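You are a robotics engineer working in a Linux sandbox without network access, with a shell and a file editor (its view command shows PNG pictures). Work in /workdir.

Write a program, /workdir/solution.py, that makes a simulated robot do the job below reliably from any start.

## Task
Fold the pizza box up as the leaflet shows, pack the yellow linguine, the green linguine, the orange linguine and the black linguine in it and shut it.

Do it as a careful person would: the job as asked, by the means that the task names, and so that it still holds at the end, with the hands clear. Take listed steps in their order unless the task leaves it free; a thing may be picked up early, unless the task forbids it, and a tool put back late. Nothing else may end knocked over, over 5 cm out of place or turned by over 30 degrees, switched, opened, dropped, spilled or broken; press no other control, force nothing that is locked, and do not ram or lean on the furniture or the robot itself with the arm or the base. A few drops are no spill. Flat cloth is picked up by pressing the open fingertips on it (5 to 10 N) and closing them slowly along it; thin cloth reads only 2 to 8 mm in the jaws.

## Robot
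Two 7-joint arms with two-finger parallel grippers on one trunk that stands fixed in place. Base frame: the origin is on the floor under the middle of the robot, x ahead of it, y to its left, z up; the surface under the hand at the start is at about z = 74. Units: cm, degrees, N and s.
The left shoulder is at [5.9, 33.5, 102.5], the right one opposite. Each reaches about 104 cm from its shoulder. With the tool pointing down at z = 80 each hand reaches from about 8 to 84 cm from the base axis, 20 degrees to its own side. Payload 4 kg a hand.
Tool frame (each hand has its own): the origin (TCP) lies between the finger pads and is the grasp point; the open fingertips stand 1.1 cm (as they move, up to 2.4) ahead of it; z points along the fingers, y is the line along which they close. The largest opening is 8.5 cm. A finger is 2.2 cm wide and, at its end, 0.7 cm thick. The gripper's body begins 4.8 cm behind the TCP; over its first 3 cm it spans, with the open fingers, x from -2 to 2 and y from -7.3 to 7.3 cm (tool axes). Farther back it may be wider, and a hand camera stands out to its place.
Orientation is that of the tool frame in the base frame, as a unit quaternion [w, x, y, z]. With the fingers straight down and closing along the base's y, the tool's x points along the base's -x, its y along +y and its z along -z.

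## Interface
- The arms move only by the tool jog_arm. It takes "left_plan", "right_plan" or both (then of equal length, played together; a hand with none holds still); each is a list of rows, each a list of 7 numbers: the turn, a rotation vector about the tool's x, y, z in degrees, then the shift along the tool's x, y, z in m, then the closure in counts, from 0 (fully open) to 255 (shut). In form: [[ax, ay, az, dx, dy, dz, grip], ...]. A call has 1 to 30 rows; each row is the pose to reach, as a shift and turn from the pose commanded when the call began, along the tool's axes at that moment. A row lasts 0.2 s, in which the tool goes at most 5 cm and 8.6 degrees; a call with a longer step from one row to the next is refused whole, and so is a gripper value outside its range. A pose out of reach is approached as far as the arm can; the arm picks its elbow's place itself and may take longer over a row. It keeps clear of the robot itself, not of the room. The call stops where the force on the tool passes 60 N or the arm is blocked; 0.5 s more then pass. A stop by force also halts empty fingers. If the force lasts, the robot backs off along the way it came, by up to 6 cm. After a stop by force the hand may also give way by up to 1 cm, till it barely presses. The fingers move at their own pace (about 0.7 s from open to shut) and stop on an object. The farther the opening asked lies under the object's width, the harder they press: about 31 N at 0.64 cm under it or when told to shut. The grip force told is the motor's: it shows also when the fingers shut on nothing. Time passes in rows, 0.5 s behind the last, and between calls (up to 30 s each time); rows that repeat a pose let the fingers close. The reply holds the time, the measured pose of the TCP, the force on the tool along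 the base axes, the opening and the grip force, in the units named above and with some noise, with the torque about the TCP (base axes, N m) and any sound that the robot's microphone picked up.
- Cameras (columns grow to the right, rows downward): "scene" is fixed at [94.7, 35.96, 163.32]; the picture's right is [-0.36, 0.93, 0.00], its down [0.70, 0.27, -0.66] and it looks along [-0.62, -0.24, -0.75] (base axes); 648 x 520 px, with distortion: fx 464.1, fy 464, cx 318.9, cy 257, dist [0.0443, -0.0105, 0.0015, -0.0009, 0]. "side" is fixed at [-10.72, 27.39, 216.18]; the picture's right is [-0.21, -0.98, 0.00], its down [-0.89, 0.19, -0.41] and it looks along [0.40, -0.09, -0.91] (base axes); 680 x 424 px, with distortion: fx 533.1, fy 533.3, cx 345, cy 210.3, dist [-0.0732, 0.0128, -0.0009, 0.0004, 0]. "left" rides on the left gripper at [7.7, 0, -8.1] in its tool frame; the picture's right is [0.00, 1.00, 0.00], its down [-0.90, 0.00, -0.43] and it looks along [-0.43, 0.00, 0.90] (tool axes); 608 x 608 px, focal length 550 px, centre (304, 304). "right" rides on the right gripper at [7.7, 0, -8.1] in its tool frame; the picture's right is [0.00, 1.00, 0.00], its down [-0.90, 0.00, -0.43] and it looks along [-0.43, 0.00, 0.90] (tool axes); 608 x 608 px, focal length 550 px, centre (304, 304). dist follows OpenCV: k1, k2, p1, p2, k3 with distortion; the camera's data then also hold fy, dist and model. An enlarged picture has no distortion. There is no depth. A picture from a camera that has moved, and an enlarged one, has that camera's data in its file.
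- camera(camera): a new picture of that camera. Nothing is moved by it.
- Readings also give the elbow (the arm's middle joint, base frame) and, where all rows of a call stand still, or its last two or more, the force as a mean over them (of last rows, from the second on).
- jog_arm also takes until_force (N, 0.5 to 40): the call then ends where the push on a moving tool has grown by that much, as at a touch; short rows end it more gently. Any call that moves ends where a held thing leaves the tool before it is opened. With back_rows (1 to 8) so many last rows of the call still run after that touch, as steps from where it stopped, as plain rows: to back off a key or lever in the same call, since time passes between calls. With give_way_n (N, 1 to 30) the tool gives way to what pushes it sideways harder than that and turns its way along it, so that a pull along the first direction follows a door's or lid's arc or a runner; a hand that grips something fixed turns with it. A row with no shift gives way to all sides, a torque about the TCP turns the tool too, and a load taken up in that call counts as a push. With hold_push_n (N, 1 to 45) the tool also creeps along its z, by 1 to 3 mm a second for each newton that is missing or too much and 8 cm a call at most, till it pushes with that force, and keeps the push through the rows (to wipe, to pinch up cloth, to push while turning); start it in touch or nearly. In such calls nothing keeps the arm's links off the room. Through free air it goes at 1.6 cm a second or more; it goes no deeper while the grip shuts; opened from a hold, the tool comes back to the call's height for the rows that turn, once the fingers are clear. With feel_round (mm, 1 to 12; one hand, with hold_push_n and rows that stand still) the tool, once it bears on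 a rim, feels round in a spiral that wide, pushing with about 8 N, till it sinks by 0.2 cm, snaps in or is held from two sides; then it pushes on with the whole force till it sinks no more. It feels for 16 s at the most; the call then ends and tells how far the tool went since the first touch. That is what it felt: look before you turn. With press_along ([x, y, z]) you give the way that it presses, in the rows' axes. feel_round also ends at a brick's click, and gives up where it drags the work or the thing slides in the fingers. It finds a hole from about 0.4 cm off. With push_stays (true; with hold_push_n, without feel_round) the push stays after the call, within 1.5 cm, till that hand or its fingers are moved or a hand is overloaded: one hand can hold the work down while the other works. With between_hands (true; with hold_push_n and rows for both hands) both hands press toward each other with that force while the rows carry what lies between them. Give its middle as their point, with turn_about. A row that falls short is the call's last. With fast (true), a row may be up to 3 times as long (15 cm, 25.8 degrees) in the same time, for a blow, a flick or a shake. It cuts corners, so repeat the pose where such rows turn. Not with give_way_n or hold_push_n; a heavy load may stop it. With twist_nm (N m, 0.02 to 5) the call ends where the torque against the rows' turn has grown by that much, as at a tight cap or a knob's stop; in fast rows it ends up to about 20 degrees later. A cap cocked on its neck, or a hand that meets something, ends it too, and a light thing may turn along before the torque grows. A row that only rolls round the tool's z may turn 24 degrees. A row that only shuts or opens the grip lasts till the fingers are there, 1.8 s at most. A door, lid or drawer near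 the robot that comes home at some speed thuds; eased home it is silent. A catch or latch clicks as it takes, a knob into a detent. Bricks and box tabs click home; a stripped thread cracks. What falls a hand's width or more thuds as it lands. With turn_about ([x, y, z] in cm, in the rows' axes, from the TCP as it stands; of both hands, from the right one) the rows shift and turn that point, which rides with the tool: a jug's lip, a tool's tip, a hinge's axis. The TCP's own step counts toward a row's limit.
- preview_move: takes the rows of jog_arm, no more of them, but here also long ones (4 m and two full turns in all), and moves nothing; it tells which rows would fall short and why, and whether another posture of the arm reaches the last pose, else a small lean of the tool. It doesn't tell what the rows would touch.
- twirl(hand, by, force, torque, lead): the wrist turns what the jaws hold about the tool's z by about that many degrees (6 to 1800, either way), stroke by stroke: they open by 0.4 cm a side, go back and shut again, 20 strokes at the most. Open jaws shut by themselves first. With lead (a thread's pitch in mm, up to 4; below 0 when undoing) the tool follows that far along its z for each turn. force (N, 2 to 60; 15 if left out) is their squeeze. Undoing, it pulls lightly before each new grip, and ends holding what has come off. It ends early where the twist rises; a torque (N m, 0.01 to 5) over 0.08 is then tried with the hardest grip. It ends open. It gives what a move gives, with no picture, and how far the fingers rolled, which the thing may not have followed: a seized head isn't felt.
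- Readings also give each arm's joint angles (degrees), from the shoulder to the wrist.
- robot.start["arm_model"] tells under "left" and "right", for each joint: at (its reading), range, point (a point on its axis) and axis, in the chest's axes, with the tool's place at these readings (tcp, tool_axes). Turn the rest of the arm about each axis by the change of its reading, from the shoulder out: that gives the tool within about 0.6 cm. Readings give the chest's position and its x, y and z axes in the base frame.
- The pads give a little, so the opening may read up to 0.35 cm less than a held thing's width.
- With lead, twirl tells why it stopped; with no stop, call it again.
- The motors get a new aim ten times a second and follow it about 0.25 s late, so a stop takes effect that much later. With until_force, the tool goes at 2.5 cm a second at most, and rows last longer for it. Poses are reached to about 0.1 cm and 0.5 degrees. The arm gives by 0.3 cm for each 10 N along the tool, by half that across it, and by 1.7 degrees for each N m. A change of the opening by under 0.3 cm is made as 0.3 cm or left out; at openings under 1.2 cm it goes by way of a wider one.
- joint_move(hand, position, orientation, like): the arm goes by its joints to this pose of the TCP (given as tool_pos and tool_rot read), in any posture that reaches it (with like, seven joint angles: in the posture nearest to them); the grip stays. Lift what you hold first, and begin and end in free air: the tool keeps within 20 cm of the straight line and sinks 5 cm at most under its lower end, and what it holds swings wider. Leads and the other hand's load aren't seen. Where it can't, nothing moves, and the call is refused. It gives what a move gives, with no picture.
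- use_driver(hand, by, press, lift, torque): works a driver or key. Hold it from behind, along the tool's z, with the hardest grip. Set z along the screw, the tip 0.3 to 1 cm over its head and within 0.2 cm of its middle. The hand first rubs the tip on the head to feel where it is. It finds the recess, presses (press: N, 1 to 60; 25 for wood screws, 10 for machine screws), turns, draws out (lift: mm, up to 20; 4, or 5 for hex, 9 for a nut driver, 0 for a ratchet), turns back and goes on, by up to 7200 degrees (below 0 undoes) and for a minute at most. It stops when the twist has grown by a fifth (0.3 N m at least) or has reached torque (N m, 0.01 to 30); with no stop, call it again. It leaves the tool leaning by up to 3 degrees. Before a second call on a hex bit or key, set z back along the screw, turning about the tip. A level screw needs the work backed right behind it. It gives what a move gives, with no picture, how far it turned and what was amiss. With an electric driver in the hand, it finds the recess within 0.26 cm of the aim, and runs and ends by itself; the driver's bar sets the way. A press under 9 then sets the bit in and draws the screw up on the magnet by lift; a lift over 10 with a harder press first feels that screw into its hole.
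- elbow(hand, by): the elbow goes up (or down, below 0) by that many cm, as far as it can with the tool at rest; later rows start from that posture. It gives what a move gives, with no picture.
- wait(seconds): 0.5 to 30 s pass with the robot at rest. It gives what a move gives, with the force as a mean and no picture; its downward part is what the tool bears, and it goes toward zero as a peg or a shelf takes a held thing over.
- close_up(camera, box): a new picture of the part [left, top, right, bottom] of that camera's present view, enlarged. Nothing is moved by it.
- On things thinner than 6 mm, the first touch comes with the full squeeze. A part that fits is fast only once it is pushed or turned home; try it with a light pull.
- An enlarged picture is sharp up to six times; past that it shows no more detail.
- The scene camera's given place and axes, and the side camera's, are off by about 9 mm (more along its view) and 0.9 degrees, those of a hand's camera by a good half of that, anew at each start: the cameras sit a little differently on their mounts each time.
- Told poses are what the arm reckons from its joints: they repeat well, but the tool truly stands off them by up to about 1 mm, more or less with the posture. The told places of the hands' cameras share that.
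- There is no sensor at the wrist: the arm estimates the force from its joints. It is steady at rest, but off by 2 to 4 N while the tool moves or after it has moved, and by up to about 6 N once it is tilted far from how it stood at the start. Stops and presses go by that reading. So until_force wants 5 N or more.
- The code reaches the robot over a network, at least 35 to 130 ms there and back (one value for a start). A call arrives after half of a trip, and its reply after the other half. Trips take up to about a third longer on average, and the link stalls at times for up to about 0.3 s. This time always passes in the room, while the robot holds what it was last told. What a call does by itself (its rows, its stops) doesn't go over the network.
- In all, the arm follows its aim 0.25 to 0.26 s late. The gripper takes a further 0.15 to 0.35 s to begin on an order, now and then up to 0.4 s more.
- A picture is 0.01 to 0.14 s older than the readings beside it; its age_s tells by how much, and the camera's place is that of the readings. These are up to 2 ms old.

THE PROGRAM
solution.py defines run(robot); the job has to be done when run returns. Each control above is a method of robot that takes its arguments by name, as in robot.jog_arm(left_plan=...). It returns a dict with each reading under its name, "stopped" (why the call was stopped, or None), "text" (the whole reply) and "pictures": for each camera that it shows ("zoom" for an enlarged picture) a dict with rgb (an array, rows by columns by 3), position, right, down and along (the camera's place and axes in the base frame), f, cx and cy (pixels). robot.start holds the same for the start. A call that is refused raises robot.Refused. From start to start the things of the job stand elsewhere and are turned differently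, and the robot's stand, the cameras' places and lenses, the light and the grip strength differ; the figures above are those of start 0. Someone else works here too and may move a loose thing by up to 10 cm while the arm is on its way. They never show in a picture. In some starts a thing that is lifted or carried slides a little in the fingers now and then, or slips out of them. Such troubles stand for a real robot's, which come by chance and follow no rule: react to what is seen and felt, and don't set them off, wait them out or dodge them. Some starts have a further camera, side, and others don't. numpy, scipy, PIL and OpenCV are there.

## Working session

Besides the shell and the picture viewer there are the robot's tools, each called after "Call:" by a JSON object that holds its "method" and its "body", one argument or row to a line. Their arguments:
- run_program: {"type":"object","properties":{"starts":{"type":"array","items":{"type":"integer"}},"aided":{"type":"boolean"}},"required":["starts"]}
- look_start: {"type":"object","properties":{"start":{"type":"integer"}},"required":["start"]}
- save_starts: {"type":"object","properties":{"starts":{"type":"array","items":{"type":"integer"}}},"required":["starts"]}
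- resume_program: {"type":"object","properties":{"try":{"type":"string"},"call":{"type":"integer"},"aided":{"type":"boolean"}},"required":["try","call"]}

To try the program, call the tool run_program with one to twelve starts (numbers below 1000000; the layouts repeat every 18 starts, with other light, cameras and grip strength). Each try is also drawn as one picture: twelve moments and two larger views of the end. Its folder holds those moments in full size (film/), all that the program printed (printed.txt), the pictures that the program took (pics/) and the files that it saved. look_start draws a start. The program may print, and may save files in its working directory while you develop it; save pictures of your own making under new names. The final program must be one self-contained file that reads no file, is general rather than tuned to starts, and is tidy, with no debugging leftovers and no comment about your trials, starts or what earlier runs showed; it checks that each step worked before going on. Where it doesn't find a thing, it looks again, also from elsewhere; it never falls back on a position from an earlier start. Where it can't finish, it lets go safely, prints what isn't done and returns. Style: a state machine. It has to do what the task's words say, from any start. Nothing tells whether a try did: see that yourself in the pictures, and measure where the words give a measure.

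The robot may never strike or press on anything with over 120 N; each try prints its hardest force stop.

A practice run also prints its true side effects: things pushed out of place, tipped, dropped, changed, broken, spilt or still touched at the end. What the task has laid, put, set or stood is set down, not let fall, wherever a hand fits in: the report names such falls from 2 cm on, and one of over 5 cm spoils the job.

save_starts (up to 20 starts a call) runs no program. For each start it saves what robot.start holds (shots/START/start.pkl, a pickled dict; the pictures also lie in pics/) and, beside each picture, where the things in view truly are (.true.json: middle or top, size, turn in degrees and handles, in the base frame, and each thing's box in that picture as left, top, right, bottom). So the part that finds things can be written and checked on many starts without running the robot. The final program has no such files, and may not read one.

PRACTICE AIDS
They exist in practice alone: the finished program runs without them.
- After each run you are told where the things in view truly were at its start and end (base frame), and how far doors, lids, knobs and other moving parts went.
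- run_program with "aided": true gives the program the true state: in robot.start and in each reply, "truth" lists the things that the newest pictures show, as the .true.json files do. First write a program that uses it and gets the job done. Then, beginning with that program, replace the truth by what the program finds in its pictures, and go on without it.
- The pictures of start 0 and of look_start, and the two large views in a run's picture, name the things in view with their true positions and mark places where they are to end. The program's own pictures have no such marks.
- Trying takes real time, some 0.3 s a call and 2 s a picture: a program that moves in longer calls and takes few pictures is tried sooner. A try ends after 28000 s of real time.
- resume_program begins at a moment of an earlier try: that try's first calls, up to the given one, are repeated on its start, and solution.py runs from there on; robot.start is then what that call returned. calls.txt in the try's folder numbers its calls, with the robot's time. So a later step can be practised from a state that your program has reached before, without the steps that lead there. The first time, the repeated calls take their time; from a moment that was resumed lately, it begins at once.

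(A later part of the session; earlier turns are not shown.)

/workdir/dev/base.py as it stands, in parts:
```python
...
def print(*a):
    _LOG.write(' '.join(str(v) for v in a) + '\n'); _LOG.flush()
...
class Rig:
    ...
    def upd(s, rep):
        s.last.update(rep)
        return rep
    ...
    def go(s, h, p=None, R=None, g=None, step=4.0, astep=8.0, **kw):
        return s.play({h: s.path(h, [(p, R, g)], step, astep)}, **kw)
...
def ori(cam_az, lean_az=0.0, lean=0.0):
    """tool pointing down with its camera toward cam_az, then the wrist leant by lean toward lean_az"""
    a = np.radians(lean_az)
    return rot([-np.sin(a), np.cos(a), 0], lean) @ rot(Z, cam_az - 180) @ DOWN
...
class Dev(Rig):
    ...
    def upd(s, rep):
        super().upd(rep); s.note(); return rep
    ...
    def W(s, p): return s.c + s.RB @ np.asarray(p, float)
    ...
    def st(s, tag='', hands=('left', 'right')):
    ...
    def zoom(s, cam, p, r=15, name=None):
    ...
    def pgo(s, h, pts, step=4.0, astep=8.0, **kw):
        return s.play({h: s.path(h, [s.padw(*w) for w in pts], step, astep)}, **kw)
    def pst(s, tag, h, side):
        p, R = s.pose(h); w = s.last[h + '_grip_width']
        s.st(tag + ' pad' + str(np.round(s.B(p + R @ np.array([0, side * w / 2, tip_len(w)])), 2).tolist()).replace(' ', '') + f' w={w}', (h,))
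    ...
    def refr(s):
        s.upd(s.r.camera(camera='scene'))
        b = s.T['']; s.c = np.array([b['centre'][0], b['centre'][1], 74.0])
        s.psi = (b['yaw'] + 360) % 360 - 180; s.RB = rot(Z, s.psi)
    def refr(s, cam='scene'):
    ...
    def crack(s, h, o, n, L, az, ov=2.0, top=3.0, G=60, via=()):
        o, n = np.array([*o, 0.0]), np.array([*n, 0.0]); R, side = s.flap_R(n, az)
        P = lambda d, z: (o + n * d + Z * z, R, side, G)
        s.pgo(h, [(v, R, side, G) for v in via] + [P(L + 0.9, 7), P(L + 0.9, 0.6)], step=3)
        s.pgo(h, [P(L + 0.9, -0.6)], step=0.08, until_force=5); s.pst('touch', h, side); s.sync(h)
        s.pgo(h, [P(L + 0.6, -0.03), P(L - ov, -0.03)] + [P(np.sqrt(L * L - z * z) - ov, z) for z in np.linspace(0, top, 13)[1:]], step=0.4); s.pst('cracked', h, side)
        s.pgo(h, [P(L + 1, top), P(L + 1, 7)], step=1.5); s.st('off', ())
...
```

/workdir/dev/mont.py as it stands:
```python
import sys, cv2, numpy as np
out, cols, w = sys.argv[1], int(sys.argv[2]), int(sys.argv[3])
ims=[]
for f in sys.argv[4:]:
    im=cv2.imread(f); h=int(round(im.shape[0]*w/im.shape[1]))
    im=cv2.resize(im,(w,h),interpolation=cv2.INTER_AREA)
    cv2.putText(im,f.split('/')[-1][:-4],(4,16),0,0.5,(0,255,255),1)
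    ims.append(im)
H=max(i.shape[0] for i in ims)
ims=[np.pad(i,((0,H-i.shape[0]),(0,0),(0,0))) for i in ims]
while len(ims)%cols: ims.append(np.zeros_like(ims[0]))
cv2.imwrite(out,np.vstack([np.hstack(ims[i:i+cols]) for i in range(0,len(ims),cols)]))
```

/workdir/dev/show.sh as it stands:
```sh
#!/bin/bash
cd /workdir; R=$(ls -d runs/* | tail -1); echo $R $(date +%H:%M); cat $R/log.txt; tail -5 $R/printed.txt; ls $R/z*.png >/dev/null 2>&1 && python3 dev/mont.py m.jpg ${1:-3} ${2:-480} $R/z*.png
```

Call:
{"method": "resume_program", "body": {
  "try": "015_start15",
  "call": 69,
  "aided": true
}}

```text
start 15: the program ran to its end; ended at 199 s after 25 calls; force stops 0; side effects: pizza box is still touched; picture: runs/017_start15/film.png
truly, at the start (base frame, cm): pizza box middle [44.5, -15.8, 74.1], turned -179.0 degrees; linguine middle [49.5, 26.0, 76.5], turned -114.0 degrees; pizza box inside top [44.6, -15.9, 74.3], turned -179.0 degrees; linguine middle [46.0, 18.2, 76.5], turned -44.0 degrees; linguine middle [57.9, 22.2, 76.5], turned 26.0 degrees; linguine middle [54.3, 14.4, 76.5], turned 96.0 degrees; pizza box left side middle [54.9, -15.5, 74.1], turned to 0.0 degrees (shut 90.0, open 0.0); pizza box left back ear middle [55.1, -26.3, 74.1], turned to 0.0 degrees (shut 90.0, open 0.0); pasta nest board middle [51.9, 20.2, 74.5], turned 66.0 degrees; pizza box back wall middle [44.8, -26.6, 74.1], turned to -0.0 degrees (shut 90.0, open 0.0); pizza box left front ear middle [54.6, -4.5, 74.1], turned to -0.0 degrees (shut 90.0, open 0.0); pizza box front wall middle [44.3, -4.9, 74.1], turned to -0.0 degrees (shut 90.0, open 0.0); pizza box leaflet middle [75.2, -27.2, 87.3], turned -73.0 degrees; pizza box wall top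 middle [44.2, -2.5, 74.1], turned to -0.0 degrees (shut 90.0, open 0.0); pizza box right side middle [34.2, -16.0, 74.1], turned to 0.0 degrees (shut 90.0, open 0.0); pizza box inner wall middle [44.2, 0.0, 74.1], turned to 0.0 degrees (shut 90.0, open 0.0)
truly, at the end (base frame, cm): pizza box middle [45.1, -16.7, 74.1], turned -178.0 degrees; linguine middle [49.5, 26.0, 76.5], turned -114.0 degrees; pizza box inside top [45.1, -16.9, 74.3], turned -178.0 degrees; linguine middle [46.0, 18.2, 76.5], turned -44.0 degrees; linguine middle [57.9, 22.2, 76.5], turned 26.0 degrees; linguine middle [54.3, 14.4, 76.5], turned 96.0 degrees; pizza box inner wall middle [44.7, -1.4, 75.6], turned to 37.0 degrees (shut 90.0, open 0.0); pizza box back wall middle [45.3, -27.5, 74.1], turned to 0.2 degrees (shut 90.0, open 0.0); pizza box left back ear middle [51.6, -25.2, 76.8], turned to 82.1 degrees (shut 90.0, open 0.0); pizza box right back ear middle [39.0, -25.4, 76.8], turned to 86.3 degrees (shut 90.0, open 0.0); pizza box wall top middle [44.7, -3.4, 74.2], turned to 1.0 degrees (shut 90.0, open 0.0); pizza box left side middle [53.7, -16.5, 76.2], turned to 75.9 degrees (shut 90.0, open 0.0); pizza box right side middle [36.4, -16.9, 76.2], turned to 75.8 degrees (shut 90.0, open 0.0); pizza box front wall middle [44.8, -5.9, 74.2], turned to 1.1 degrees (shut 90.0, open 0.0); pizza box right front ear middle [38.8, -8.2, 76.9], turned to 82.8 degrees (shut 90.0, open 0.0); pizza box left front ear middle [50.9, -7.9, 76.9], turned to 81.8 degrees (shut 90.0, open 0.0)
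truly, parts that move: pizza box left side turns from 90 (shut) to 0 (open) degrees: 0 at the start, 0 to 75.9 on the way, 75.9 at the end; pizza box left back ear turns from 90 (shut) to 0 (open) degrees: 0 at the start, 0 to 82.2 on the way, 82.1 at the end; pizza box back wall turns from 90 (shut) to 0 (open) degrees: -0 at the start, -0 to 0.2 on the way, 0.2 at the end; pizza box left front ear turns from 90 (shut) to 0 (open) degrees: -0 at the start, -0 to 81.9 on the way, 81.8 at the end; pizza box front wall turns from 90 (shut) to 0 (open) degrees: -0 at the start, -0.3 to 1.1 on the way, 1.1 at the end; pizza box wall top turns from 90 (shut) to 0 (open) degrees: -0 at the start, -0.1 to 13 on the way, 1 at the end; pizza box right side turns from 90 (shut) to 0 (open) degrees: 0 at the start, 0 to 75.8 on the way, 75.8 at the end; pizza box inner wall turns from 90 (shut) to 0 (open) degrees: 0 at the start, 0 to 74.6 on the way, 37 at the end
```

```bash
cd /workdir && dev/show.sh 2 600
```

```text
runs/017_start15 17:02
STOP stopped in row 13 (left hand): the force on the tool changed by as muc
touch pad[-0.02,18.73,0.09] w=6.56 t=182 LBE=82 LFE=82 LS=76 RBE=86 RFE=83 RS=76 box=[0.0,0.0,0.1],2,0 |l [-0.02,15.47,0.42] F[1,1,1]
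pushed pad[0.14,17.64,0.05] w=6.85 t=184 LBE=82 LFE=82 LS=76 RBE=86 RFE=83 RS=76 box=[0.0,-0.0,0.1],2,0 |l [0.17,14.23,0.3] F[1,23,8]
z0.3 pad[0.18,17.64,0.05] w=6.8 t=186 LBE=82 LFE=82 LS=76 RBE=86 RFE=83 RS=76 box=[0.0,-0.0,0.1],2,0 |l [0.2,14.25,0.3] F[0,24,2]
z0.6 pad[0.14,17.63,0.3] w=6.85 t=187 IW=2 LBE=82 LFE=82 LS=76 RBE=86 RFE=83 RS=76 WT=1 box=[-0.0,0.1,0.1],2,0 |l [0.16,14.21,0.55] F[0,25,2]
z1.0 pad[0.09,17.59,0.72] w=6.85 t=188 IW=5 LBE=82 LFE=82 LS=76 RBE=86 RFE=83 RS=76 WT=4 box=[-0.0,-0.0,0.1],2,0 |l [0.13,14.17,0.96] F[0,26,3]
z1.5 pad[0.19,17.42,1.43] w=6.88 t=190 IW=10 LBE=82 LFE=82 LS=76 RBE=86 RFE=83 RS=76 WT=8 box=[-0.0,0.1,0.1],2,0 |l [0.19,13.99,1.65] F[0,26,6]
z2 pad[0.18,17.09,2.2] w=6.88 t=191 IW=17 LBE=82 LFE=82 LS=76 RBE=86 RFE=83 RS=76 WT=13 box=[0.0,-0.0,0.1],2,0 |l [0.2,13.65,2.42] F[0,26,10]
z2.5 pad[0.17,16.38,3.07] w=6.88 t=193 IW=38 LBE=82 LFE=82 LS=76 RBE=86 RFE=83 RS=76 WT=9 box=[0.0,-0.0,0.1],2,0 |l [0.18,12.95,3.3] F[-3,20,15]
z3 pad[0.16,15.44,3.75] w=6.8 t=194 IW=57 LBE=82 LFE=82 LS=76 RBE=86 RFE=83 RS=76 WT=6 box=[0.0,-0.0,0.1],2,0 |l [0.17,12.05,4.01] F[-2,14,16]
z3.5 pad[0.16,14.35,4.04] w=6.69 t=196 IW=74 LBE=82 LFE=82 LS=76 RBE=86 RFE=83 RS=76 WT=7 box=[0.0,-0.0,0.1],2,0 |l [0.16,11.02,4.35] F[1,8,12]
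off t=199 FW=1 IW=37 LBE=82 LFE=82 LS=76 RBE=86 RFE=83 RS=76 WT=1 box=[0.0,0.0,0.1],2,0
```

```bash
cd /workdir && cat > dev/e2.py <<'EOF'
def run(robot):
    g = Dev(robot); g.refr(); h = 'left'
    g.crack('left', (0, 13.6), (0, 1), 4.1, 180, ov=1.5, top=2.5, via=[(0, 19, 9)]); g.refr(); g.st('cr')
    G = 120
    def P(y, z, lean=0, G=G): return ((0, y, z), ori(180, 90, lean), -1, G)
    g.pgo(h, [P(20, 7, 20), P(20, 0.3, 20)], step=3)
    for y, z, l in [(17.3, 0.3, 20), (17.0, 1.5, 20), (16.3, 3, 20), (15, 4.6, 20), (13.3, 5.8, 20), (11.3, 6.6, 15), (9.5, 6.8, 10), (8, 6.8, 5), (7, 6.3, 0), (6, 5.5, 0), (5.7, 4.5, 0), (5.9, 3.5, 0)]:
        g.pgo(h, [P(y, z, l)], step=0.6); g.refr(); g.pst(f'{y},{z}', h, -1)
        if z in (6.6, 6.3, 4.5, 3.5): g.zoom('scene', g.W((0, 8, 4)), 13)
EOF
cat dev/base.py dev/e2.py > solution.py
```

```text
(no output)
```

Call:
{"method": "resume_program", "body": {
  "try": "015_start15",
  "call": 69,
  "aided": true
}}

```text
start 15: the program ran to its end; ended at 208 s after 39 calls; force stops 0; side effects: pizza box is still touched; picture: runs/018_start15/film.png
truly, at the start (base frame, cm): pizza box middle [44.5, -15.8, 74.1], turned -179.0 degrees; linguine middle [49.5, 26.0, 76.5], turned -114.0 degrees; pizza box inside top [44.6, -15.9, 74.3], turned -179.0 degrees; linguine middle [46.0, 18.2, 76.5], turned -44.0 degrees; linguine middle [57.9, 22.2, 76.5], turned 26.0 degrees; linguine middle [54.3, 14.4, 76.5], turned 96.0 degrees; pizza box left side middle [54.9, -15.5, 74.1], turned to 0.0 degrees (shut 90.0, open 0.0); pizza box left back ear middle [55.1, -26.3, 74.1], turned to 0.0 degrees (shut 90.0, open 0.0); pasta nest board middle [51.9, 20.2, 74.5], turned 66.0 degrees; pizza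 box back wall middle [44.8, -26.6, 74.1], turned to -0.0 degrees (shut 90.0, open 0.0); pizza box left front ear middle [54.6, -4.5, 74.1], turned to -0.0 degrees (shut 90.0, open 0.0); pizza box front wall middle [44.3, -4.9, 74.1], turned to -0.0 degrees (shut 90.0, open 0.0); pizza box leaflet middle [75.2, -27.2, 87.3], turned -73.0 degrees; pizza box wall top middle [44.2, -2.5, 74.1], turned to -0.0 degrees (shut 90.0, open 0.0); pizza box right side middle [34.2, -16.0, 74.1], turned to 0.0 degrees (shut 90.0, open 0.0); pizza box inner wall middle [44.2, 0.0, 74.1], turned to 0.0 degrees (shut 90.0, open 0.0)
truly, at the end (base frame, cm): pizza box middle [44.9, -16.1, 74.1], turned -178.0 degrees; linguine middle [49.5, 26.0, 76.5], turned -114.0 degrees; pizza box inside top [44.9, -16.3, 74.3], turned -178.0 degrees; linguine middle [46.0, 18.2, 76.5], turned -44.0 degrees; linguine middle [57.9, 22.2, 76.5], turned 26.0 degrees; linguine middle [54.3, 14.4, 76.5], turned 96.0 degrees; pizza box front wall middle [44.6, -5.3, 74.2], turned to 0.3 degrees (shut 90.0, open 0.0); pizza box right front ear middle [38.6, -7.7, 76.9], turned to 82.9 degrees (shut 90.0, open 0.0); pizza box left front ear middle [50.7, -7.2, 76.9], turned to 81.8 degrees (shut 90.0, open 0.0); pizza box wall top middle [44.5, -2.8, 74.2], turned to 0.3 degrees (shut 90.0, open 0.0); pizza box back wall middle [45.3, -26.9, 74.1], turned to 0.3 degrees (shut 90.0, open 0.0); pizza box left back ear middle [51.6, -24.5, 76.8], turned to 82.1 degrees (shut 90.0, open 0.0); pizza box right back ear middle [38.9, -24.8, 76.8], turned to 86.3 degrees (shut 90.0, open 0.0); pizza box left side middle [53.6, -15.8, 76.2], turned to 75.9 degrees (shut 90.0, open 0.0); pizza box inner wall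 middle [44.4, -0.4, 74.4], turned to 5.7 degrees (shut 90.0, open 0.0); pizza box right side middle [36.3, -16.4, 76.2], turned to 75.8 degrees (shut 90.0, open 0.0)
truly, parts that move: pizza box left side turns from 90 (shut) to 0 (open) degrees: 0 at the start, 0 to 75.9 on the way, 75.9 at the end; pizza box left back ear turns from 90 (shut) to 0 (open) degrees: 0 at the start, 0 to 82.2 on the way, 82.1 at the end; pizza box back wall turns from 90 (shut) to 0 (open) degrees: -0 at the start, -0 to 0.3 on the way, 0.3 at the end; pizza box left front ear turns from 90 (shut) to 0 (open) degrees: -0 at the start, -0 to 81.9 on the way, 81.8 at the end; pizza box front wall turns from 90 (shut) to 0 (open) degrees: -0 at the start, -0.1 to 4.7 on the way, 0.3 at the end; pizza box wall top turns from 90 (shut) to 0 (open) degrees: -0 at the start, -0.3 to 14.8 on the way, 0.3 at the end; pizza box right side turns from 90 (shut) to 0 (open) degrees: 0 at the start, 0 to 75.8 on the way, 75.8 at the end; pizza box inner wall turns from 90 (shut) to 0 (open) degrees: 0 at the start, 0 to 20.8 on the way, 5.7 at the end
```

```bash
cd /workdir && dev/show.sh 2 600
```

```text
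runs/018_start15 17:05
STOP stopped in row 13 (left hand): the force on the tool changed by as muc
touch pad[0.02,18.67,0.09] w=6.56 t=182 LBE=82 LFE=82 LS=76 RBE=86 RFE=83 RS=76 box=[0.0,0.0,0.1],2,0 |l [0.02,15.41,0.43] F[1,1,2]
cracked pad[0.13,16.64,2.6] w=6.8 t=186 IW=21 LBE=82 LFE=82 LS=76 RBE=86 RFE=83 RS=76 WT=15 box=[-0.0,-0.2,0.1],2,0 |l [0.14,13.25,2.85] F[0,18,6]
off t=189 IW=5 LBE=82 LFE=82 LS=76 RBE=86 RFE=83 RS=76 box=[-0.0,-0.2,0.1],2,0
cr t=189 IW=5 LBE=82 LFE=82 LS=76 RBE=86 RFE=83 RS=76 box=[-0.0,0.0,0.1],2,0 |l [-0.02,15.69,7.27] F[2,2,2] |r [0.13,-2.04,0.83] F[-1,-2,30]
17.3,0.3 pad[-0.04,17.42,0.41] w=4.83 t=193 IW=5 LBE=82 LFE=82 LS=76 RBE=86 RFE=83 RS=76 box=[-0.0,0.0,0.1],2,0 |l [-0.04,19.69,-0.39] F[0,8,7]
17.0,1.5 pad[-0.03,16.98,1.47] w=4.67 t=194 FW=5 IW=8 LBE=82 LFE=82 LS=76 RBE=86 RFE=83 RS=76 WT=3 box=[-0.0,0.0,0.1],2,0 |l [-0.03,19.17,0.68] F[0,5,2]
16.3,3 pad[-0.04,16.22,2.95] w=4.61 t=195 IW=6 LBE=82 LFE=82 LS=76 RBE=86 RFE=83 RS=76 box=[-0.0,0.0,0.1],2,0 |l [-0.03,18.39,2.17] F[1,3,1]
15,4.6 pad[-0.02,15.01,4.55] w=4.56 t=197 IW=6 LBE=82 LFE=82 LS=76 RBE=86 RFE=83 RS=76 box=[-0.0,0.0,0.1],2,0 |l [-0.02,17.16,3.78] F[0,2,0]
13.3,5.8 pad[-0.06,13.29,5.73] w=4.56 t=198 IW=6 LBE=82 LFE=82 LS=76 RBE=86 RFE=83 RS=76 box=[-0.0,0.0,0.1],2,0 |l [-0.06,15.43,4.96] F[1,3,0]
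11.3,6.6 pad[-0.06,11.24,6.59] w=4.56 t=200 IW=6 LBE=82 LFE=82 LS=76 RBE=86 RFE=83 RS=76 box=[-0.0,0.0,0.1],2,0 |l [-0.06,13.44,6.0] F[1,3,0]
9.5,6.8 pad[-0.06,9.46,6.7] w=4.56 t=201 IW=6 LBE=82 LFE=82 LS=76 RBE=86 RFE=83 RS=76 box=[-0.0,0.0,0.1],2,0 |l [-0.05,11.71,6.3] F[1,2,0]
8,6.8 pad[-0.05,7.96,6.74] w=4.56 t=203 IW=6 LBE=82 LFE=82 LS=76 RBE=86 RFE=83 RS=76 box=[-0.0,0.0,0.1],2,0 |l [-0.05,10.23,6.54] F[1,1,2]
7,6.3 pad[0.0,6.96,6.25] w=4.56 t=204 IW=6 LBE=82 LFE=82 LS=76 RBE=86 RFE=83 RS=76 box=[-0.0,0.0,0.1],2,0 |l [-0.0,9.24,6.25] F[1,2,1]
6,5.5 pad[-0.04,5.97,5.39] w=4.56 t=206 IW=6 LBE=82 LFE=82 LS=76 RBE=86 RFE=83 RS=76 box=[-0.0,0.0,0.1],2,0 |l [-0.05,8.25,5.39] F[1,2,3]
5.7,4.5 pad[-0.05,5.72,4.38] w=4.56 t=207 IW=6 LBE=82 LFE=82 LS=76 RBE=86 RFE=83 RS=76 box=[-0.0,0.0,0.1],2,0 |l [-0.06,8.0,4.38] F[1,2,3]
5.9,3.5 pad[-0.03,5.87,3.4] w=4.56 t=208 IW=6 LBE=82 LFE=82 LS=76 RBE=86 RFE=83 RS=76 box=[-0.0,0.0,0.1],2,0 |l [-0.04,8.15,3.4] F[1,1,4]
```

View /workdir/m.jpg

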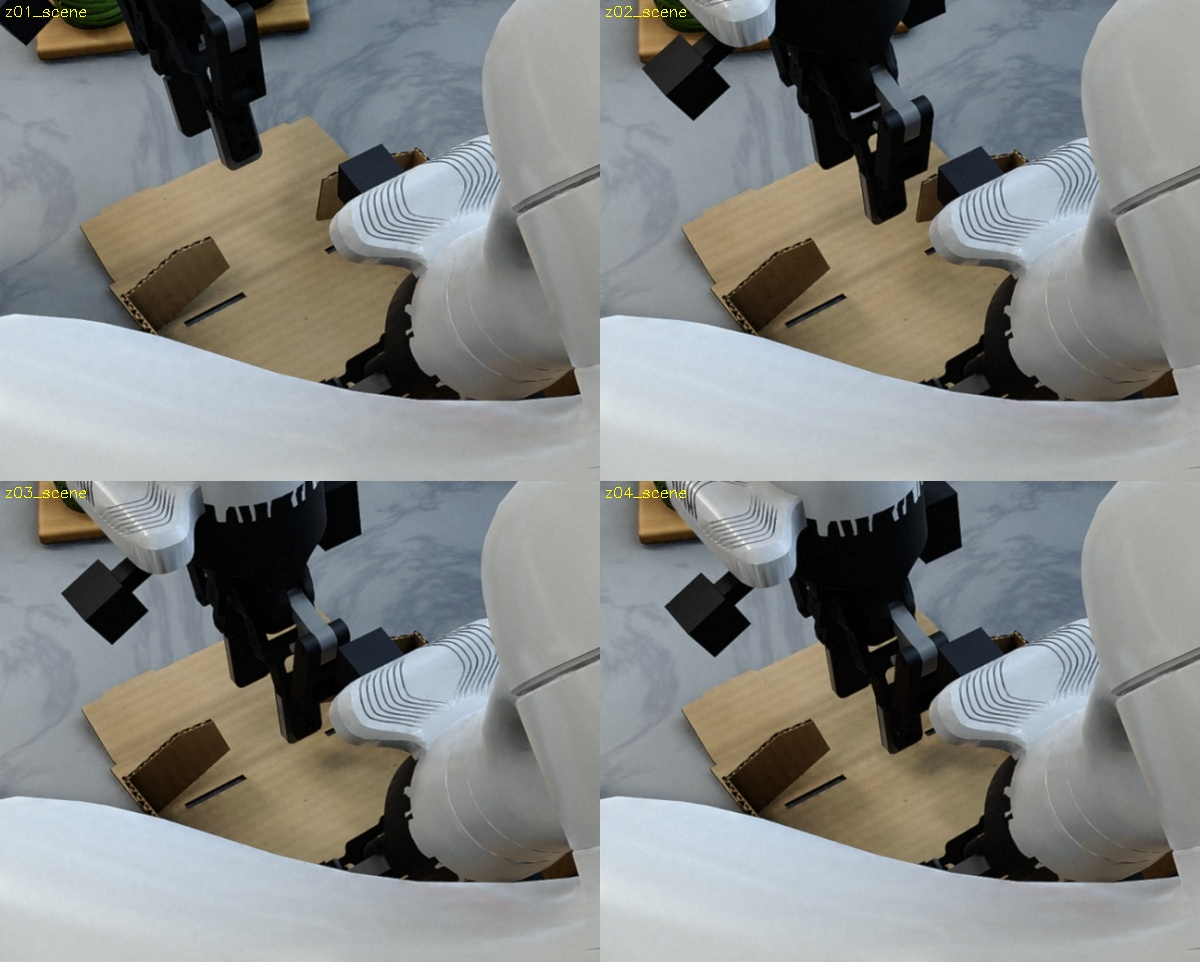

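```bash
cd /workdir && cat > dev/e2.py <<'EOF'
def run(robot):
    g = Dev(robot); g.refr(); h = 'left'
    g.crack('left', (0, 13.6), (0, 1), 4.1, 180, ov=1.7, top=3.3, via=[(0, 19, 9)]); g.refr(); g.st('cr')
    def O(y, z, lean=0, G=130): return ((0, y, z), ori(180, 90, lean), 1, G)
    g.pgo(h, [O(18.3, 7), O(18.3, 0.4)], step=3)
    g.pgo(h, [O(16.5, 0.5), O(15, 1.0), O(13.85, 1.5)], step=0.8); g.refr(); g.pst('up', h, 1)
    g.pgo(h, [O(13.85, 1.5, 0, G) for G in (160, 190, 220, 245, 255, 255, 255, 255)]); g.refr(); g.pst('pinch', h, 1)
    for th in (20, 45, 70, 90):
        a = np.radians(th); l = -th / 90 * 15; b = np.radians(-l)
        g.pgo(h, [O(8.65 + 5.05 * np.cos(a) - 1.35 * np.sin(b), 0.15 + 5.05 * np.sin(a) + 1.35 * np.cos(b), l, 255)], step=0.6); g.refr(); g.pst(f'fw{th}', h, 1)
    g.zoom('scene', g.W((0, 8, 4)), 13)
    g.go(h, g=120); g.go(h, g=120); g.go(h, g.cmd[h][0] + Z * 5); g.refr(); g.st('free')
EOF
cat dev/base.py dev/e2.py > solution.py
```

```text
(no output)
```

Call:
{"method": "resume_program", "body": {
  "try": "015_start15",
  "call": 69,
  "aided": true
}}

```text
start 15: the program ran to its end; ended at 207 s after 25 calls; force stops 0; side effects: pizza box is still touched; picture: runs/019_start15/film.png
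truly, at the start (base frame, cm): pizza box middle [44.5, -15.8, 74.1], turned -179.0 degrees; linguine middle [49.5, 26.0, 76.5], turned -114.0 degrees; pizza box inside top [44.6, -15.9, 74.3], turned -179.0 degrees; linguine middle [46.0, 18.2, 76.5], turned -44.0 degrees; linguine middle [57.9, 22.2, 76.5], turned 26.0 degrees; linguine middle [54.3, 14.4, 76.5], turned 96.0 degrees; pizza box left side middle [54.9, -15.5, 74.1], turned to 0.0 degrees (shut 90.0, open 0.0); pizza box left back ear middle [55.1, -26.3, 74.1], turned to 0.0 degrees (shut 90.0, open 0.0); pasta nest board middle [51.9, 20.2, 74.5], turned 66.0 degrees; pizza box back wall middle [44.8, -26.6, 74.1], turned to -0.0 degrees (shut 90.0, open 0.0); pizza box left front ear middle [54.6, -4.5, 74.1], turned to -0.0 degrees (shut 90.0, open 0.0); pizza box front wall middle [44.3, -4.9, 74.1], turned to -0.0 degrees (shut 90.0, open 0.0); pizza box leaflet middle [75.2, -27.2, 87.3], turned -73.0 degrees; pizza box wall top middle [44.2, -2.5, 74.1], turned to -0.0 degrees (shut 90.0, open 0.0); pizza box right side middle [34.2, -16.0, 74.1], turned to 0.0 degrees (shut 90.0, open 0.0); pizza box inner wall middle [44.2, 0.0, 74.1], turned to 0.0 degrees (shut 90.0, open 0.0)
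truly, at the end (base frame, cm): pizza box middle [45.0, -16.2, 74.1], turned -178.0 degrees; linguine middle [49.5, 26.0, 76.5], turned -114.0 degrees; pizza box inside top [45.0, -16.4, 74.3], turned -178.0 degrees; linguine middle [46.0, 18.2, 76.5], turned -44.0 degrees; linguine middle [57.9, 22.2, 76.5], turned 26.0 degrees; linguine middle [54.3, 14.4, 76.5], turned 96.0 degrees; pizza box back wall middle [45.3, -27.0, 74.2], turned to 0.3 degrees (shut 90.0, open 0.0); pizza box left back ear middle [51.6, -24.7, 76.8], turned to 82.1 degrees (shut 90.0, open 0.0); pizza box right back ear middle [38.9, -24.9, 76.8], turned to 86.3 degrees (shut 90.0, open 0.0); pizza box left side middle [53.7, -15.9, 76.2], turned to 75.7 degrees (shut 90.0, open 0.0); pizza box right side middle [36.3, -16.5, 76.2], turned to 75.7 degrees (shut 90.0, open 0.0); pizza box inner wall middle [44.6, -3.6, 79.7], turned to 37.6 degrees (shut 90.0, open 0.0); pizza box wall top middle [44.6, -4.1, 77.3], turned to 1.4 degrees (shut 90.0, open 0.0); pizza box right front ear middle [38.7, -7.7, 76.9], turned to 82.9 degrees (shut 90.0, open 0.0); pizza box front wall middle [44.7, -6.0, 75.6], turned to 43.0 degrees (shut 90.0, open 0.0); pizza box left front ear middle [50.8, -7.3, 76.9], turned to 81.9 degrees (shut 90.0, open 0.0)
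truly, parts that move: pizza box left side turns from 90 (shut) to 0 (open) degrees: 0 at the start, 0 to 75.9 on the way, 75.7 at the end; pizza box left back ear turns from 90 (shut) to 0 (open) degrees: 0 at the start, 0 to 82.2 on the way, 82.1 at the end; pizza box back wall turns from 90 (shut) to 0 (open) degrees: -0 at the start, -0 to 2 on the way, 0.3 at the end; pizza box left front ear turns from 90 (shut) to 0 (open) degrees: -0 at the start, -0 to 89.2 on the way, 81.9 at the end; pizza box front wall turns from 90 (shut) to 0 (open) degrees: -0 at the start, -0.2 to 88.6 on the way, 43 at the end; pizza box wall top turns from 90 (shut) to 0 (open) degrees: -0 at the start, -1.5 to 10.8 on the way, 1.4 at the end; pizza box right side turns from 90 (shut) to 0 (open) degrees: 0 at the start, 0 to 75.8 on the way, 75.7 at the end; pizza box inner wall turns from 90 (shut) to 0 (open) degrees: 0 at the start, 0 to 74.1 on the way, 37.6 at the end
```

```bash
cd /workdir && dev/show.sh 2 600
```

```text
runs/019_start15 17:06
STOP stopped in row 12 (left hand): the force on the tool changed by as muc
touch pad[-0.0,18.69,0.1] w=6.56 t=182 LBE=82 LFE=82 LS=76 RBE=86 RFE=83 RS=76 box=[0.0,0.0,0.1],2,0 |l [-0.01,15.43,0.43] F[2,1,2]
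cracked pad[0.17,15.11,3.79] w=6.75 t=187 IW=54 LBE=82 LFE=82 LS=76 RBE=86 RFE=83 RS=76 WT=9 box=[0.1,-0.3,0.1],2,0 |l [0.18,11.75,4.06] F[-1,12,12]
off t=189 IW=23 LBE=82 LFE=82 LS=76 RBE=86 RFE=83 RS=76 box=[0.1,-0.3,0.1],2,0
cr t=189 IW=23 LBE=82 LFE=82 LS=76 RBE=86 RFE=83 RS=76 box=[0.0,0.1,0.1],2,0 |l [-0.07,15.78,7.36] F[2,2,0] |r [0.13,-2.04,0.8] F[-1,-3,31]
up pad[-0.14,14.26,1.45] w=4.19 t=193 FW=3 IW=68 LBE=82 LFE=82 LS=76 RBE=86 RFE=83 RS=76 WT=11 box=[-0.0,0.0,0.1],2,0 |l [-0.13,12.16,1.44] F[-1,4,4]
pinch pad[0.0,13.73,1.43] w=0.29 t=196 FW=5 IW=74 LBE=82 LFE=82 LS=76 RBE=86 RFE=83 RS=76 WT=10 box=[-0.0,-0.0,0.1],2,0 |l [0.0,13.59,1.43] F[0,-3,2]
fw20 pad[0.03,13.27,2.91] w=0.29 t=197 FW=23 IW=62 LBE=82 LFE=82 LS=76 RBE=86 RFE=83 RS=76 WT=8 box=[-0.0,-0.0,0.1],2,0 |l [0.03,13.13,2.9] F[3,-3,-4]
fw45 pad[-0.02,12.03,4.59] w=0.29 t=199 FW=47 IW=45 LBE=82 LFE=82 LS=76 RBE=86 RFE=83 RS=76 WT=5 box=[0.0,-0.0,0.1],2,0 |l [-0.02,11.89,4.57] F[2,-3,-6]
fw70 pad[-0.02,10.23,6.15] w=0.29 t=201 BW=2 FW=70 IW=29 LBE=82 LFE=83 LS=76 RBE=86 RFE=83 RS=76 WT=1 box=[0.0,0.1,0.4],2,2 |l [-0.02,10.09,6.12] F[0,0,-11]
fw90 pad[0.02,8.63,6.44] w=0.29 t=202 BW=2 FW=89 IW=16 LBE=82 LFE=89 LS=76 RBE=86 RFE=89 RS=76 WT=-2 box=[0.0,0.1,0.4],2,2 |l [0.02,8.49,6.4] F[-2,3,-8]
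free t=207 FW=43 IW=38 LBE=82 LFE=82 LS=76 RBE=86 RFE=83 RS=76 WT=1 box=[-0.0,-0.0,0.1],2,0 |l [-0.11,8.12,11.62] F[0,0,0] |r [0.08,-2.0,0.79] F[-1,-4,29]
```

```bash
cd /workdir && tail -2 runs/019_start15/calls.txt && cat > dev/e2.py <<'EOF'
def run(robot):
    g = Dev(robot); g.refr(); h = 'left'
    G = 120
    def P(y, z, lean=0, G=G): return ((0, y, z), ori(180, 90, lean), -1, G)
    g.pgo(h, [P(15, 11, 10), P(15, 6, 10)], step=3)
    for y, z, l in [(12, 6.3, 10), (10.5, 6.8, 10), (9.5, 7, 10), (8, 7, 5), (7, 6.6, 0), (6.2, 5.8, 0), (5.9, 5, 0), (5.9, 4.2, -5), (6.1, 3.4, -5)]:
        g.pgo(h, [P(y, z, l)], step=0.6); g.refr(); g.pst(f'{y},{z}', h, -1)
        if z in (6.6, 5.8, 4.2, 3.4): g.zoom('scene', g.W((0, 8, 4)), 13)
EOF
cat dev/base.py dev/e2.py > solution.py
```

```text
93 206.6 s jog_arm
94 206.7 s camera
```

Call:
{"method": "resume_program", "body": {
  "try": "019_start15",
  "call": 94,
  "aided": true
}}

```text
start 15: the program ran to its end; ended at 223 s after 24 calls; force stops 0; side effects: pizza box is still touched; pizza box inner is still touched; picture: runs/020_start15/film.png
truly, at the start (base frame, cm): pizza box middle [44.5, -15.8, 74.1], turned -179.0 degrees; linguine middle [49.5, 26.0, 76.5], turned -114.0 degrees; pizza box inside top [44.6, -15.9, 74.3], turned -179.0 degrees; linguine middle [46.0, 18.2, 76.5], turned -44.0 degrees; linguine middle [57.9, 22.2, 76.5], turned 26.0 degrees; linguine middle [54.3, 14.4, 76.5], turned 96.0 degrees; pizza box left side middle [54.9, -15.5, 74.1], turned to 0.0 degrees (shut 90.0, open 0.0); pizza box left back ear middle [55.1, -26.3, 74.1], turned to 0.0 degrees (shut 90.0, open 0.0); pasta nest board middle [51.9, 20.2, 74.5], turned 66.0 degrees; pizza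 box back wall middle [44.8, -26.6, 74.1], turned to -0.0 degrees (shut 90.0, open 0.0); pizza box left front ear middle [54.6, -4.5, 74.1], turned to -0.0 degrees (shut 90.0, open 0.0); pizza box front wall middle [44.3, -4.9, 74.1], turned to -0.0 degrees (shut 90.0, open 0.0); pizza box leaflet middle [75.2, -27.2, 87.3], turned -73.0 degrees; pizza box wall top middle [44.2, -2.5, 74.1], turned to -0.0 degrees (shut 90.0, open 0.0); pizza box right side middle [34.2, -16.0, 74.1], turned to 0.0 degrees (shut 90.0, open 0.0); pizza box inner wall middle [44.2, 0.0, 74.1], turned to 0.0 degrees (shut 90.0, open 0.0)
truly, at the end (base frame, cm): pizza box middle [45.0, -16.2, 74.1], turned -178.0 degrees; linguine middle [49.5, 26.0, 76.5], turned -114.0 degrees; pizza box inside top [45.0, -16.3, 74.3], turned -178.0 degrees; linguine middle [46.0, 18.2, 76.5], turned -44.0 degrees; linguine middle [57.9, 22.2, 76.5], turned 26.0 degrees; linguine middle [54.3, 14.4, 76.5], turned 96.0 degrees; pizza box inner wall middle [44.8, -9.6, 79.0], turned to 86.3 degrees (shut 90.0, open 0.0); pizza box wall top middle [44.7, -7.4, 78.8], turned to 8.9 degrees (shut 90.0, open 0.0); pizza box front wall middle [44.7, -7.5, 76.3], turned to 88.4 degrees (shut 90.0, open 0.0); pizza box left front ear middle [50.7, -7.6, 76.9], turned to 89.1 degrees (shut 90.0, open 0.0); pizza box right front ear middle [38.8, -8.0, 76.9], turned to 89.1 degrees (shut 90.0, open 0.0); pizza box back wall middle [45.3, -27.0, 74.2], turned to 0.3 degrees (shut 90.0, open 0.0); pizza box left back ear middle [51.5, -24.6, 76.8], turned to 82.1 degrees (shut 90.0, open 0.0); pizza box right back ear middle [39.0, -24.8, 76.8], turned to 86.3 degrees (shut 90.0, open 0.0); pizza box left side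 middle [53.6, -15.9, 76.3], turned to 77.0 degrees (shut 90.0, open 0.0); pizza box right side middle [36.4, -16.4, 76.3], turned to 77.0 degrees (shut 90.0, open 0.0)
truly, parts that move: pizza box left side turns from 90 (shut) to 0 (open) degrees: 0 at the start, 0 to 77 on the way, 77 at the end; pizza box left back ear turns from 90 (shut) to 0 (open) degrees: 0 at the start, 0 to 82.2 on the way, 82.1 at the end; pizza box back wall turns from 90 (shut) to 0 (open) degrees: -0 at the start, -0 to 2 on the way, 0.3 at the end; pizza box left front ear turns from 90 (shut) to 0 (open) degrees: -0 at the start, -0 to 93.3 on the way, 89.1 at the end; pizza box front wall turns from 90 (shut) to 0 (open) degrees: -0 at the start, -0.2 to 91.3 on the way, 88.4 at the end; pizza box wall top turns from 90 (shut) to 0 (open) degrees: -0 at the start, -1.5 to 10.8 on the way, 8.9 at the end; pizza box right side turns from 90 (shut) to 0 (open) degrees: 0 at the start, 0 to 77 on the way, 77 at the end; pizza box inner wall turns from 90 (shut) to 0 (open) degrees: 0 at the start, 0 to 86.3 on the way, 86.3 at the end
```

```bash
cd /workdir && dev/show.sh 2 600
```

```text
runs/020_start15 17:08
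12,6.3 pad[0.07,11.96,6.31] w=4.48 t=211 FW=57 IW=42 LBE=82 LFE=82 LS=76 RBE=86 RFE=83 RS=76 WT=2 box=[-0.0,-0.0,0.1],2,0 |l [0.07,14.17,5.92] F[1,3,2]
10.5,6.8 pad[0.08,10.57,6.81] w=4.48 t=212 FW=67 IW=42 LBE=82 LFE=82 LS=76 RBE=86 RFE=83 RS=76 WT=2 box=[-0.0,-0.0,0.1],2,0 |l [0.08,12.78,6.42] F[1,4,1]
9.5,7 pad[0.09,9.55,7.05] w=4.48 t=214 FW=73 IW=44 LBE=82 LFE=84 LS=76 RBE=86 RFE=84 RS=76 WT=3 box=[-0.0,-0.0,0.1],2,0 |l [0.09,11.75,6.66] F[2,4,2]
8,7 pad[0.06,8.08,7.05] w=4.48 t=216 FW=82 IW=47 LBE=82 LFE=87 LS=76 RBE=86 RFE=87 RS=76 WT=4 box=[-0.0,-0.0,0.1],2,0 |l [0.07,10.31,6.85] F[1,3,1]
7,6.6 pad[0.14,7.09,6.69] w=4.48 t=218 FW=89 IW=52 LBE=82 LFE=89 LS=76 RBE=86 RFE=89 RS=76 WT=5 box=[-0.0,-0.0,0.1],2,0 |l [0.15,9.32,6.67] F[0,3,3]
6.2,5.8 pad[0.13,6.25,5.9] w=4.51 t=219 FW=91 IW=65 LBE=82 LFE=93 LS=76 RBE=86 RFE=93 RS=76 WT=9 box=[-0.0,-0.0,0.1],2,0 |l [0.13,8.5,5.88] F[-1,4,4]
5.9,5 pad[0.14,5.72,5.38] w=4.61 t=220 FW=90 IW=74 LBE=82 LFE=91 LS=76 RBE=86 RFE=92 RS=76 WT=9 box=[-0.0,-0.0,0.1],2,0 |l [0.14,8.02,5.35] F[0,2,7]
5.9,4.2 pad[0.16,5.48,4.83] w=4.64 t=221 FW=89 IW=83 LBE=82 LFE=89 LS=76 RBE=86 RFE=89 RS=76 WT=9 box=[-0.0,-0.0,0.1],2,0 |l [0.16,7.79,4.99] F[0,0,8]
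6.1,3.4 pad[0.13,5.17,4.36] w=4.77 t=222 FW=88 IW=86 LBE=82 LFE=89 LS=77 RBE=86 RFE=89 RS=77 WT=9 box=[-0.0,-0.0,0.1],2,0 |l [0.14,7.55,4.5] F[0,-5,12]
```

View /workdir/m.jpg

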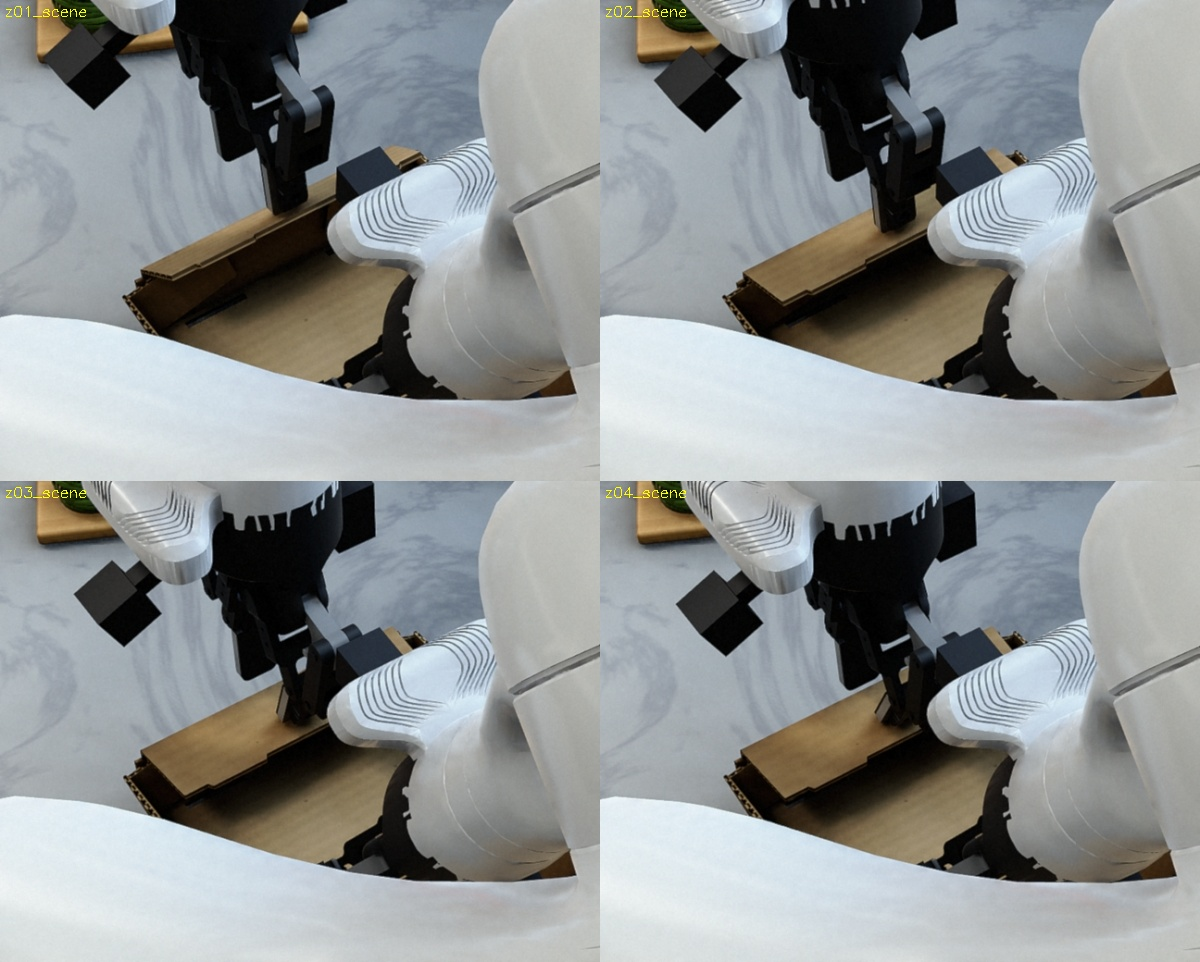

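```bash
cd /workdir && cat > dev/e2.py <<'EOF'
def run(robot):
    g = Dev(robot); g.refr(); h = 'left'
    def P(y, z, lean=0, G=255): return ((0, y, z), ori(180, 90, lean), -1, G)
    def O(y, z, lean, w): return ((0, y, z), ori(180, 90, lean), 1, int(255 * (1 - w / 8.5)))
    g.pgo(h, [P(15, 11, 20), P(15, 6, 20)], step=3)
    g.pgo(h, [P(y, z, l) for y, z, l in [(12, 6.5, 20), (9.5, 7.3, 20), (8, 7.3, 20), (7, 6.9, 20), (6.2, 6, 15), (5.9, 5.2, 10), (5.9, 4.4, 5), (6.0, 3.8, 5)]], step=0.8)
    g.upd(robot.wait(seconds=5)); g.refr(); g.pst('over', h, -1)
    g.pgo(h, [P(5.9, 5.2, 10), P(6.2, 6, 15), P(8, 7.5, 20), P(11, 9, 20)], step=1); g.refr(); g.pst('rel', h, -1)
    g.pgo(h, [O(14, 8, 30, 5), O(14, 8, 30, 5), O(14, 3, 30, 5)], step=2); g.refr(); g.pst('rel', h, -1)
    for w in [O(11, 3.4, 30, 5), O(8.9, 3.8, 30, 4.2), O(8.9, 3, 25, 4), O(8.9, 2.5, 15, 3.6), O(8.9, 2.2, 5, 3), O(8.9, 1.8, 0, 2.2), O(8.9, 1.5, 0, 1.5), O(8.9, 1.5, 0, 0.9), O(8.9, 1.5, 0, 0.3)]:
        r = g.pgo(h, [w, w, w], step=0.6); g.refr(); g.pst(str(w[0]), h, 1)
        if 'click' in r['text']: print(r['text'][-300:])
    g.zoom('scene', g.W((0, 8, 4)), 13)
    g.pgo(h, [O(10.4, 1.5, 0, 4)] * 4 + [O(10.4, 9, 0, 4)], step=2); g.refr(); g.st('free')
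    g.zoom('scene', g.W((0, 8, 4)), 13)
EOF
cat dev/base.py dev/e2.py > solution.py
```

```text
(no output)
```

Call:
{"method": "resume_program", "body": {
  "try": "019_start15",
  "call": 94,
  "aided": true
}}

```text
start 15: the program ran to its end; ended at 243 s after 31 calls; force stops 0; side effects: pizza box is still touched; picture: runs/021_start15/film.png
truly, at the start (base frame, cm): pizza box middle [44.5, -15.8, 74.1], turned -179.0 degrees; linguine middle [49.5, 26.0, 76.5], turned -114.0 degrees; pizza box inside top [44.6, -15.9, 74.3], turned -179.0 degrees; linguine middle [46.0, 18.2, 76.5], turned -44.0 degrees; linguine middle [57.9, 22.2, 76.5], turned 26.0 degrees; linguine middle [54.3, 14.4, 76.5], turned 96.0 degrees; pizza box left side middle [54.9, -15.5, 74.1], turned to 0.0 degrees (shut 90.0, open 0.0); pizza box left back ear middle [55.1, -26.3, 74.1], turned to 0.0 degrees (shut 90.0, open 0.0); pasta nest board middle [51.9, 20.2, 74.5], turned 66.0 degrees; pizza box back wall middle [44.8, -26.6, 74.1], turned to -0.0 degrees (shut 90.0, open 0.0); pizza box left front ear middle [54.6, -4.5, 74.1], turned to -0.0 degrees (shut 90.0, open 0.0); pizza box front wall middle [44.3, -4.9, 74.1], turned to -0.0 degrees (shut 90.0, open 0.0); pizza box leaflet middle [75.2, -27.2, 87.3], turned -73.0 degrees; pizza box wall top middle [44.2, -2.5, 74.1], turned to -0.0 degrees (shut 90.0, open 0.0); pizza box right side middle [34.2, -16.0, 74.1], turned to 0.0 degrees (shut 90.0, open 0.0); pizza box inner wall middle [44.2, 0.0, 74.1], turned to 0.0 degrees (shut 90.0, open 0.0)
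truly, at the end (base frame, cm): pizza box middle [45.0, -16.2, 74.1], turned -178.0 degrees; linguine middle [49.5, 26.0, 76.5], turned -114.0 degrees; pizza box inside top [45.0, -16.4, 74.3], turned -178.0 degrees; linguine middle [46.0, 18.2, 76.5], turned -44.0 degrees; linguine middle [57.9, 22.2, 76.5], turned 26.0 degrees; linguine middle [54.3, 14.4, 76.5], turned 96.0 degrees; pizza box inner wall middle [44.7, -5.1, 80.1], turned to 55.6 degrees (shut 90.0, open 0.0); pizza box wall top middle [44.7, -4.6, 77.8], turned to -0.2 degrees (shut 90.0, open 0.0); pizza box back wall middle [45.4, -27.0, 74.2], turned to 0.4 degrees (shut 90.0, open 0.0); pizza box right back ear middle [39.0, -24.9, 76.8], turned to 86.3 degrees (shut 90.0, open 0.0); pizza box left back ear middle [51.6, -24.7, 76.8], turned to 82.1 degrees (shut 90.0, open 0.0); pizza box left side middle [53.7, -15.9, 76.3], turned to 76.6 degrees (shut 90.0, open 0.0); pizza box right side middle [36.4, -16.4, 76.3], turned to 77.5 degrees (shut 90.0, open 0.0); pizza box front wall middle [44.7, -6.2, 75.9], turned to 51.6 degrees (shut 90.0, open 0.0); pizza box right front ear middle [38.8, -7.7, 76.8], turned to 82.9 degrees (shut 90.0, open 0.0); pizza box left front ear middle [50.8, -7.3, 76.9], turned to 81.9 degrees (shut 90.0, open 0.0)
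truly, parts that move: pizza box left side turns from 90 (shut) to 0 (open) degrees: 0 at the start, 0 to 79.7 on the way, 76.6 at the end; pizza box left back ear turns from 90 (shut) to 0 (open) degrees: 0 at the start, 0 to 82.1 on the way, 82.1 at the end; pizza box back wall turns from 90 (shut) to 0 (open) degrees: -0 at the start, -0 to 0.4 on the way, 0.4 at the end; pizza box left front ear turns from 90 (shut) to 0 (open) degrees: -0 at the start, -0 to 91.9 on the way, 81.9 at the end; pizza box front wall turns from 90 (shut) to 0 (open) degrees: -0 at the start, -0 to 91.1 on the way, 51.6 at the end; pizza box wall top turns from 90 (shut) to 0 (open) degrees: -0 at the start, -8.9 to 12 on the way, -0.2 at the end; pizza box right side turns from 90 (shut) to 0 (open) degrees: 0 at the start, 0 to 79.7 on the way, 77.5 at the end; pizza box inner wall turns from 90 (shut) to 0 (open) degrees: 0 at the start, 0 to 100.3 on the way, 55.6 at the end
```

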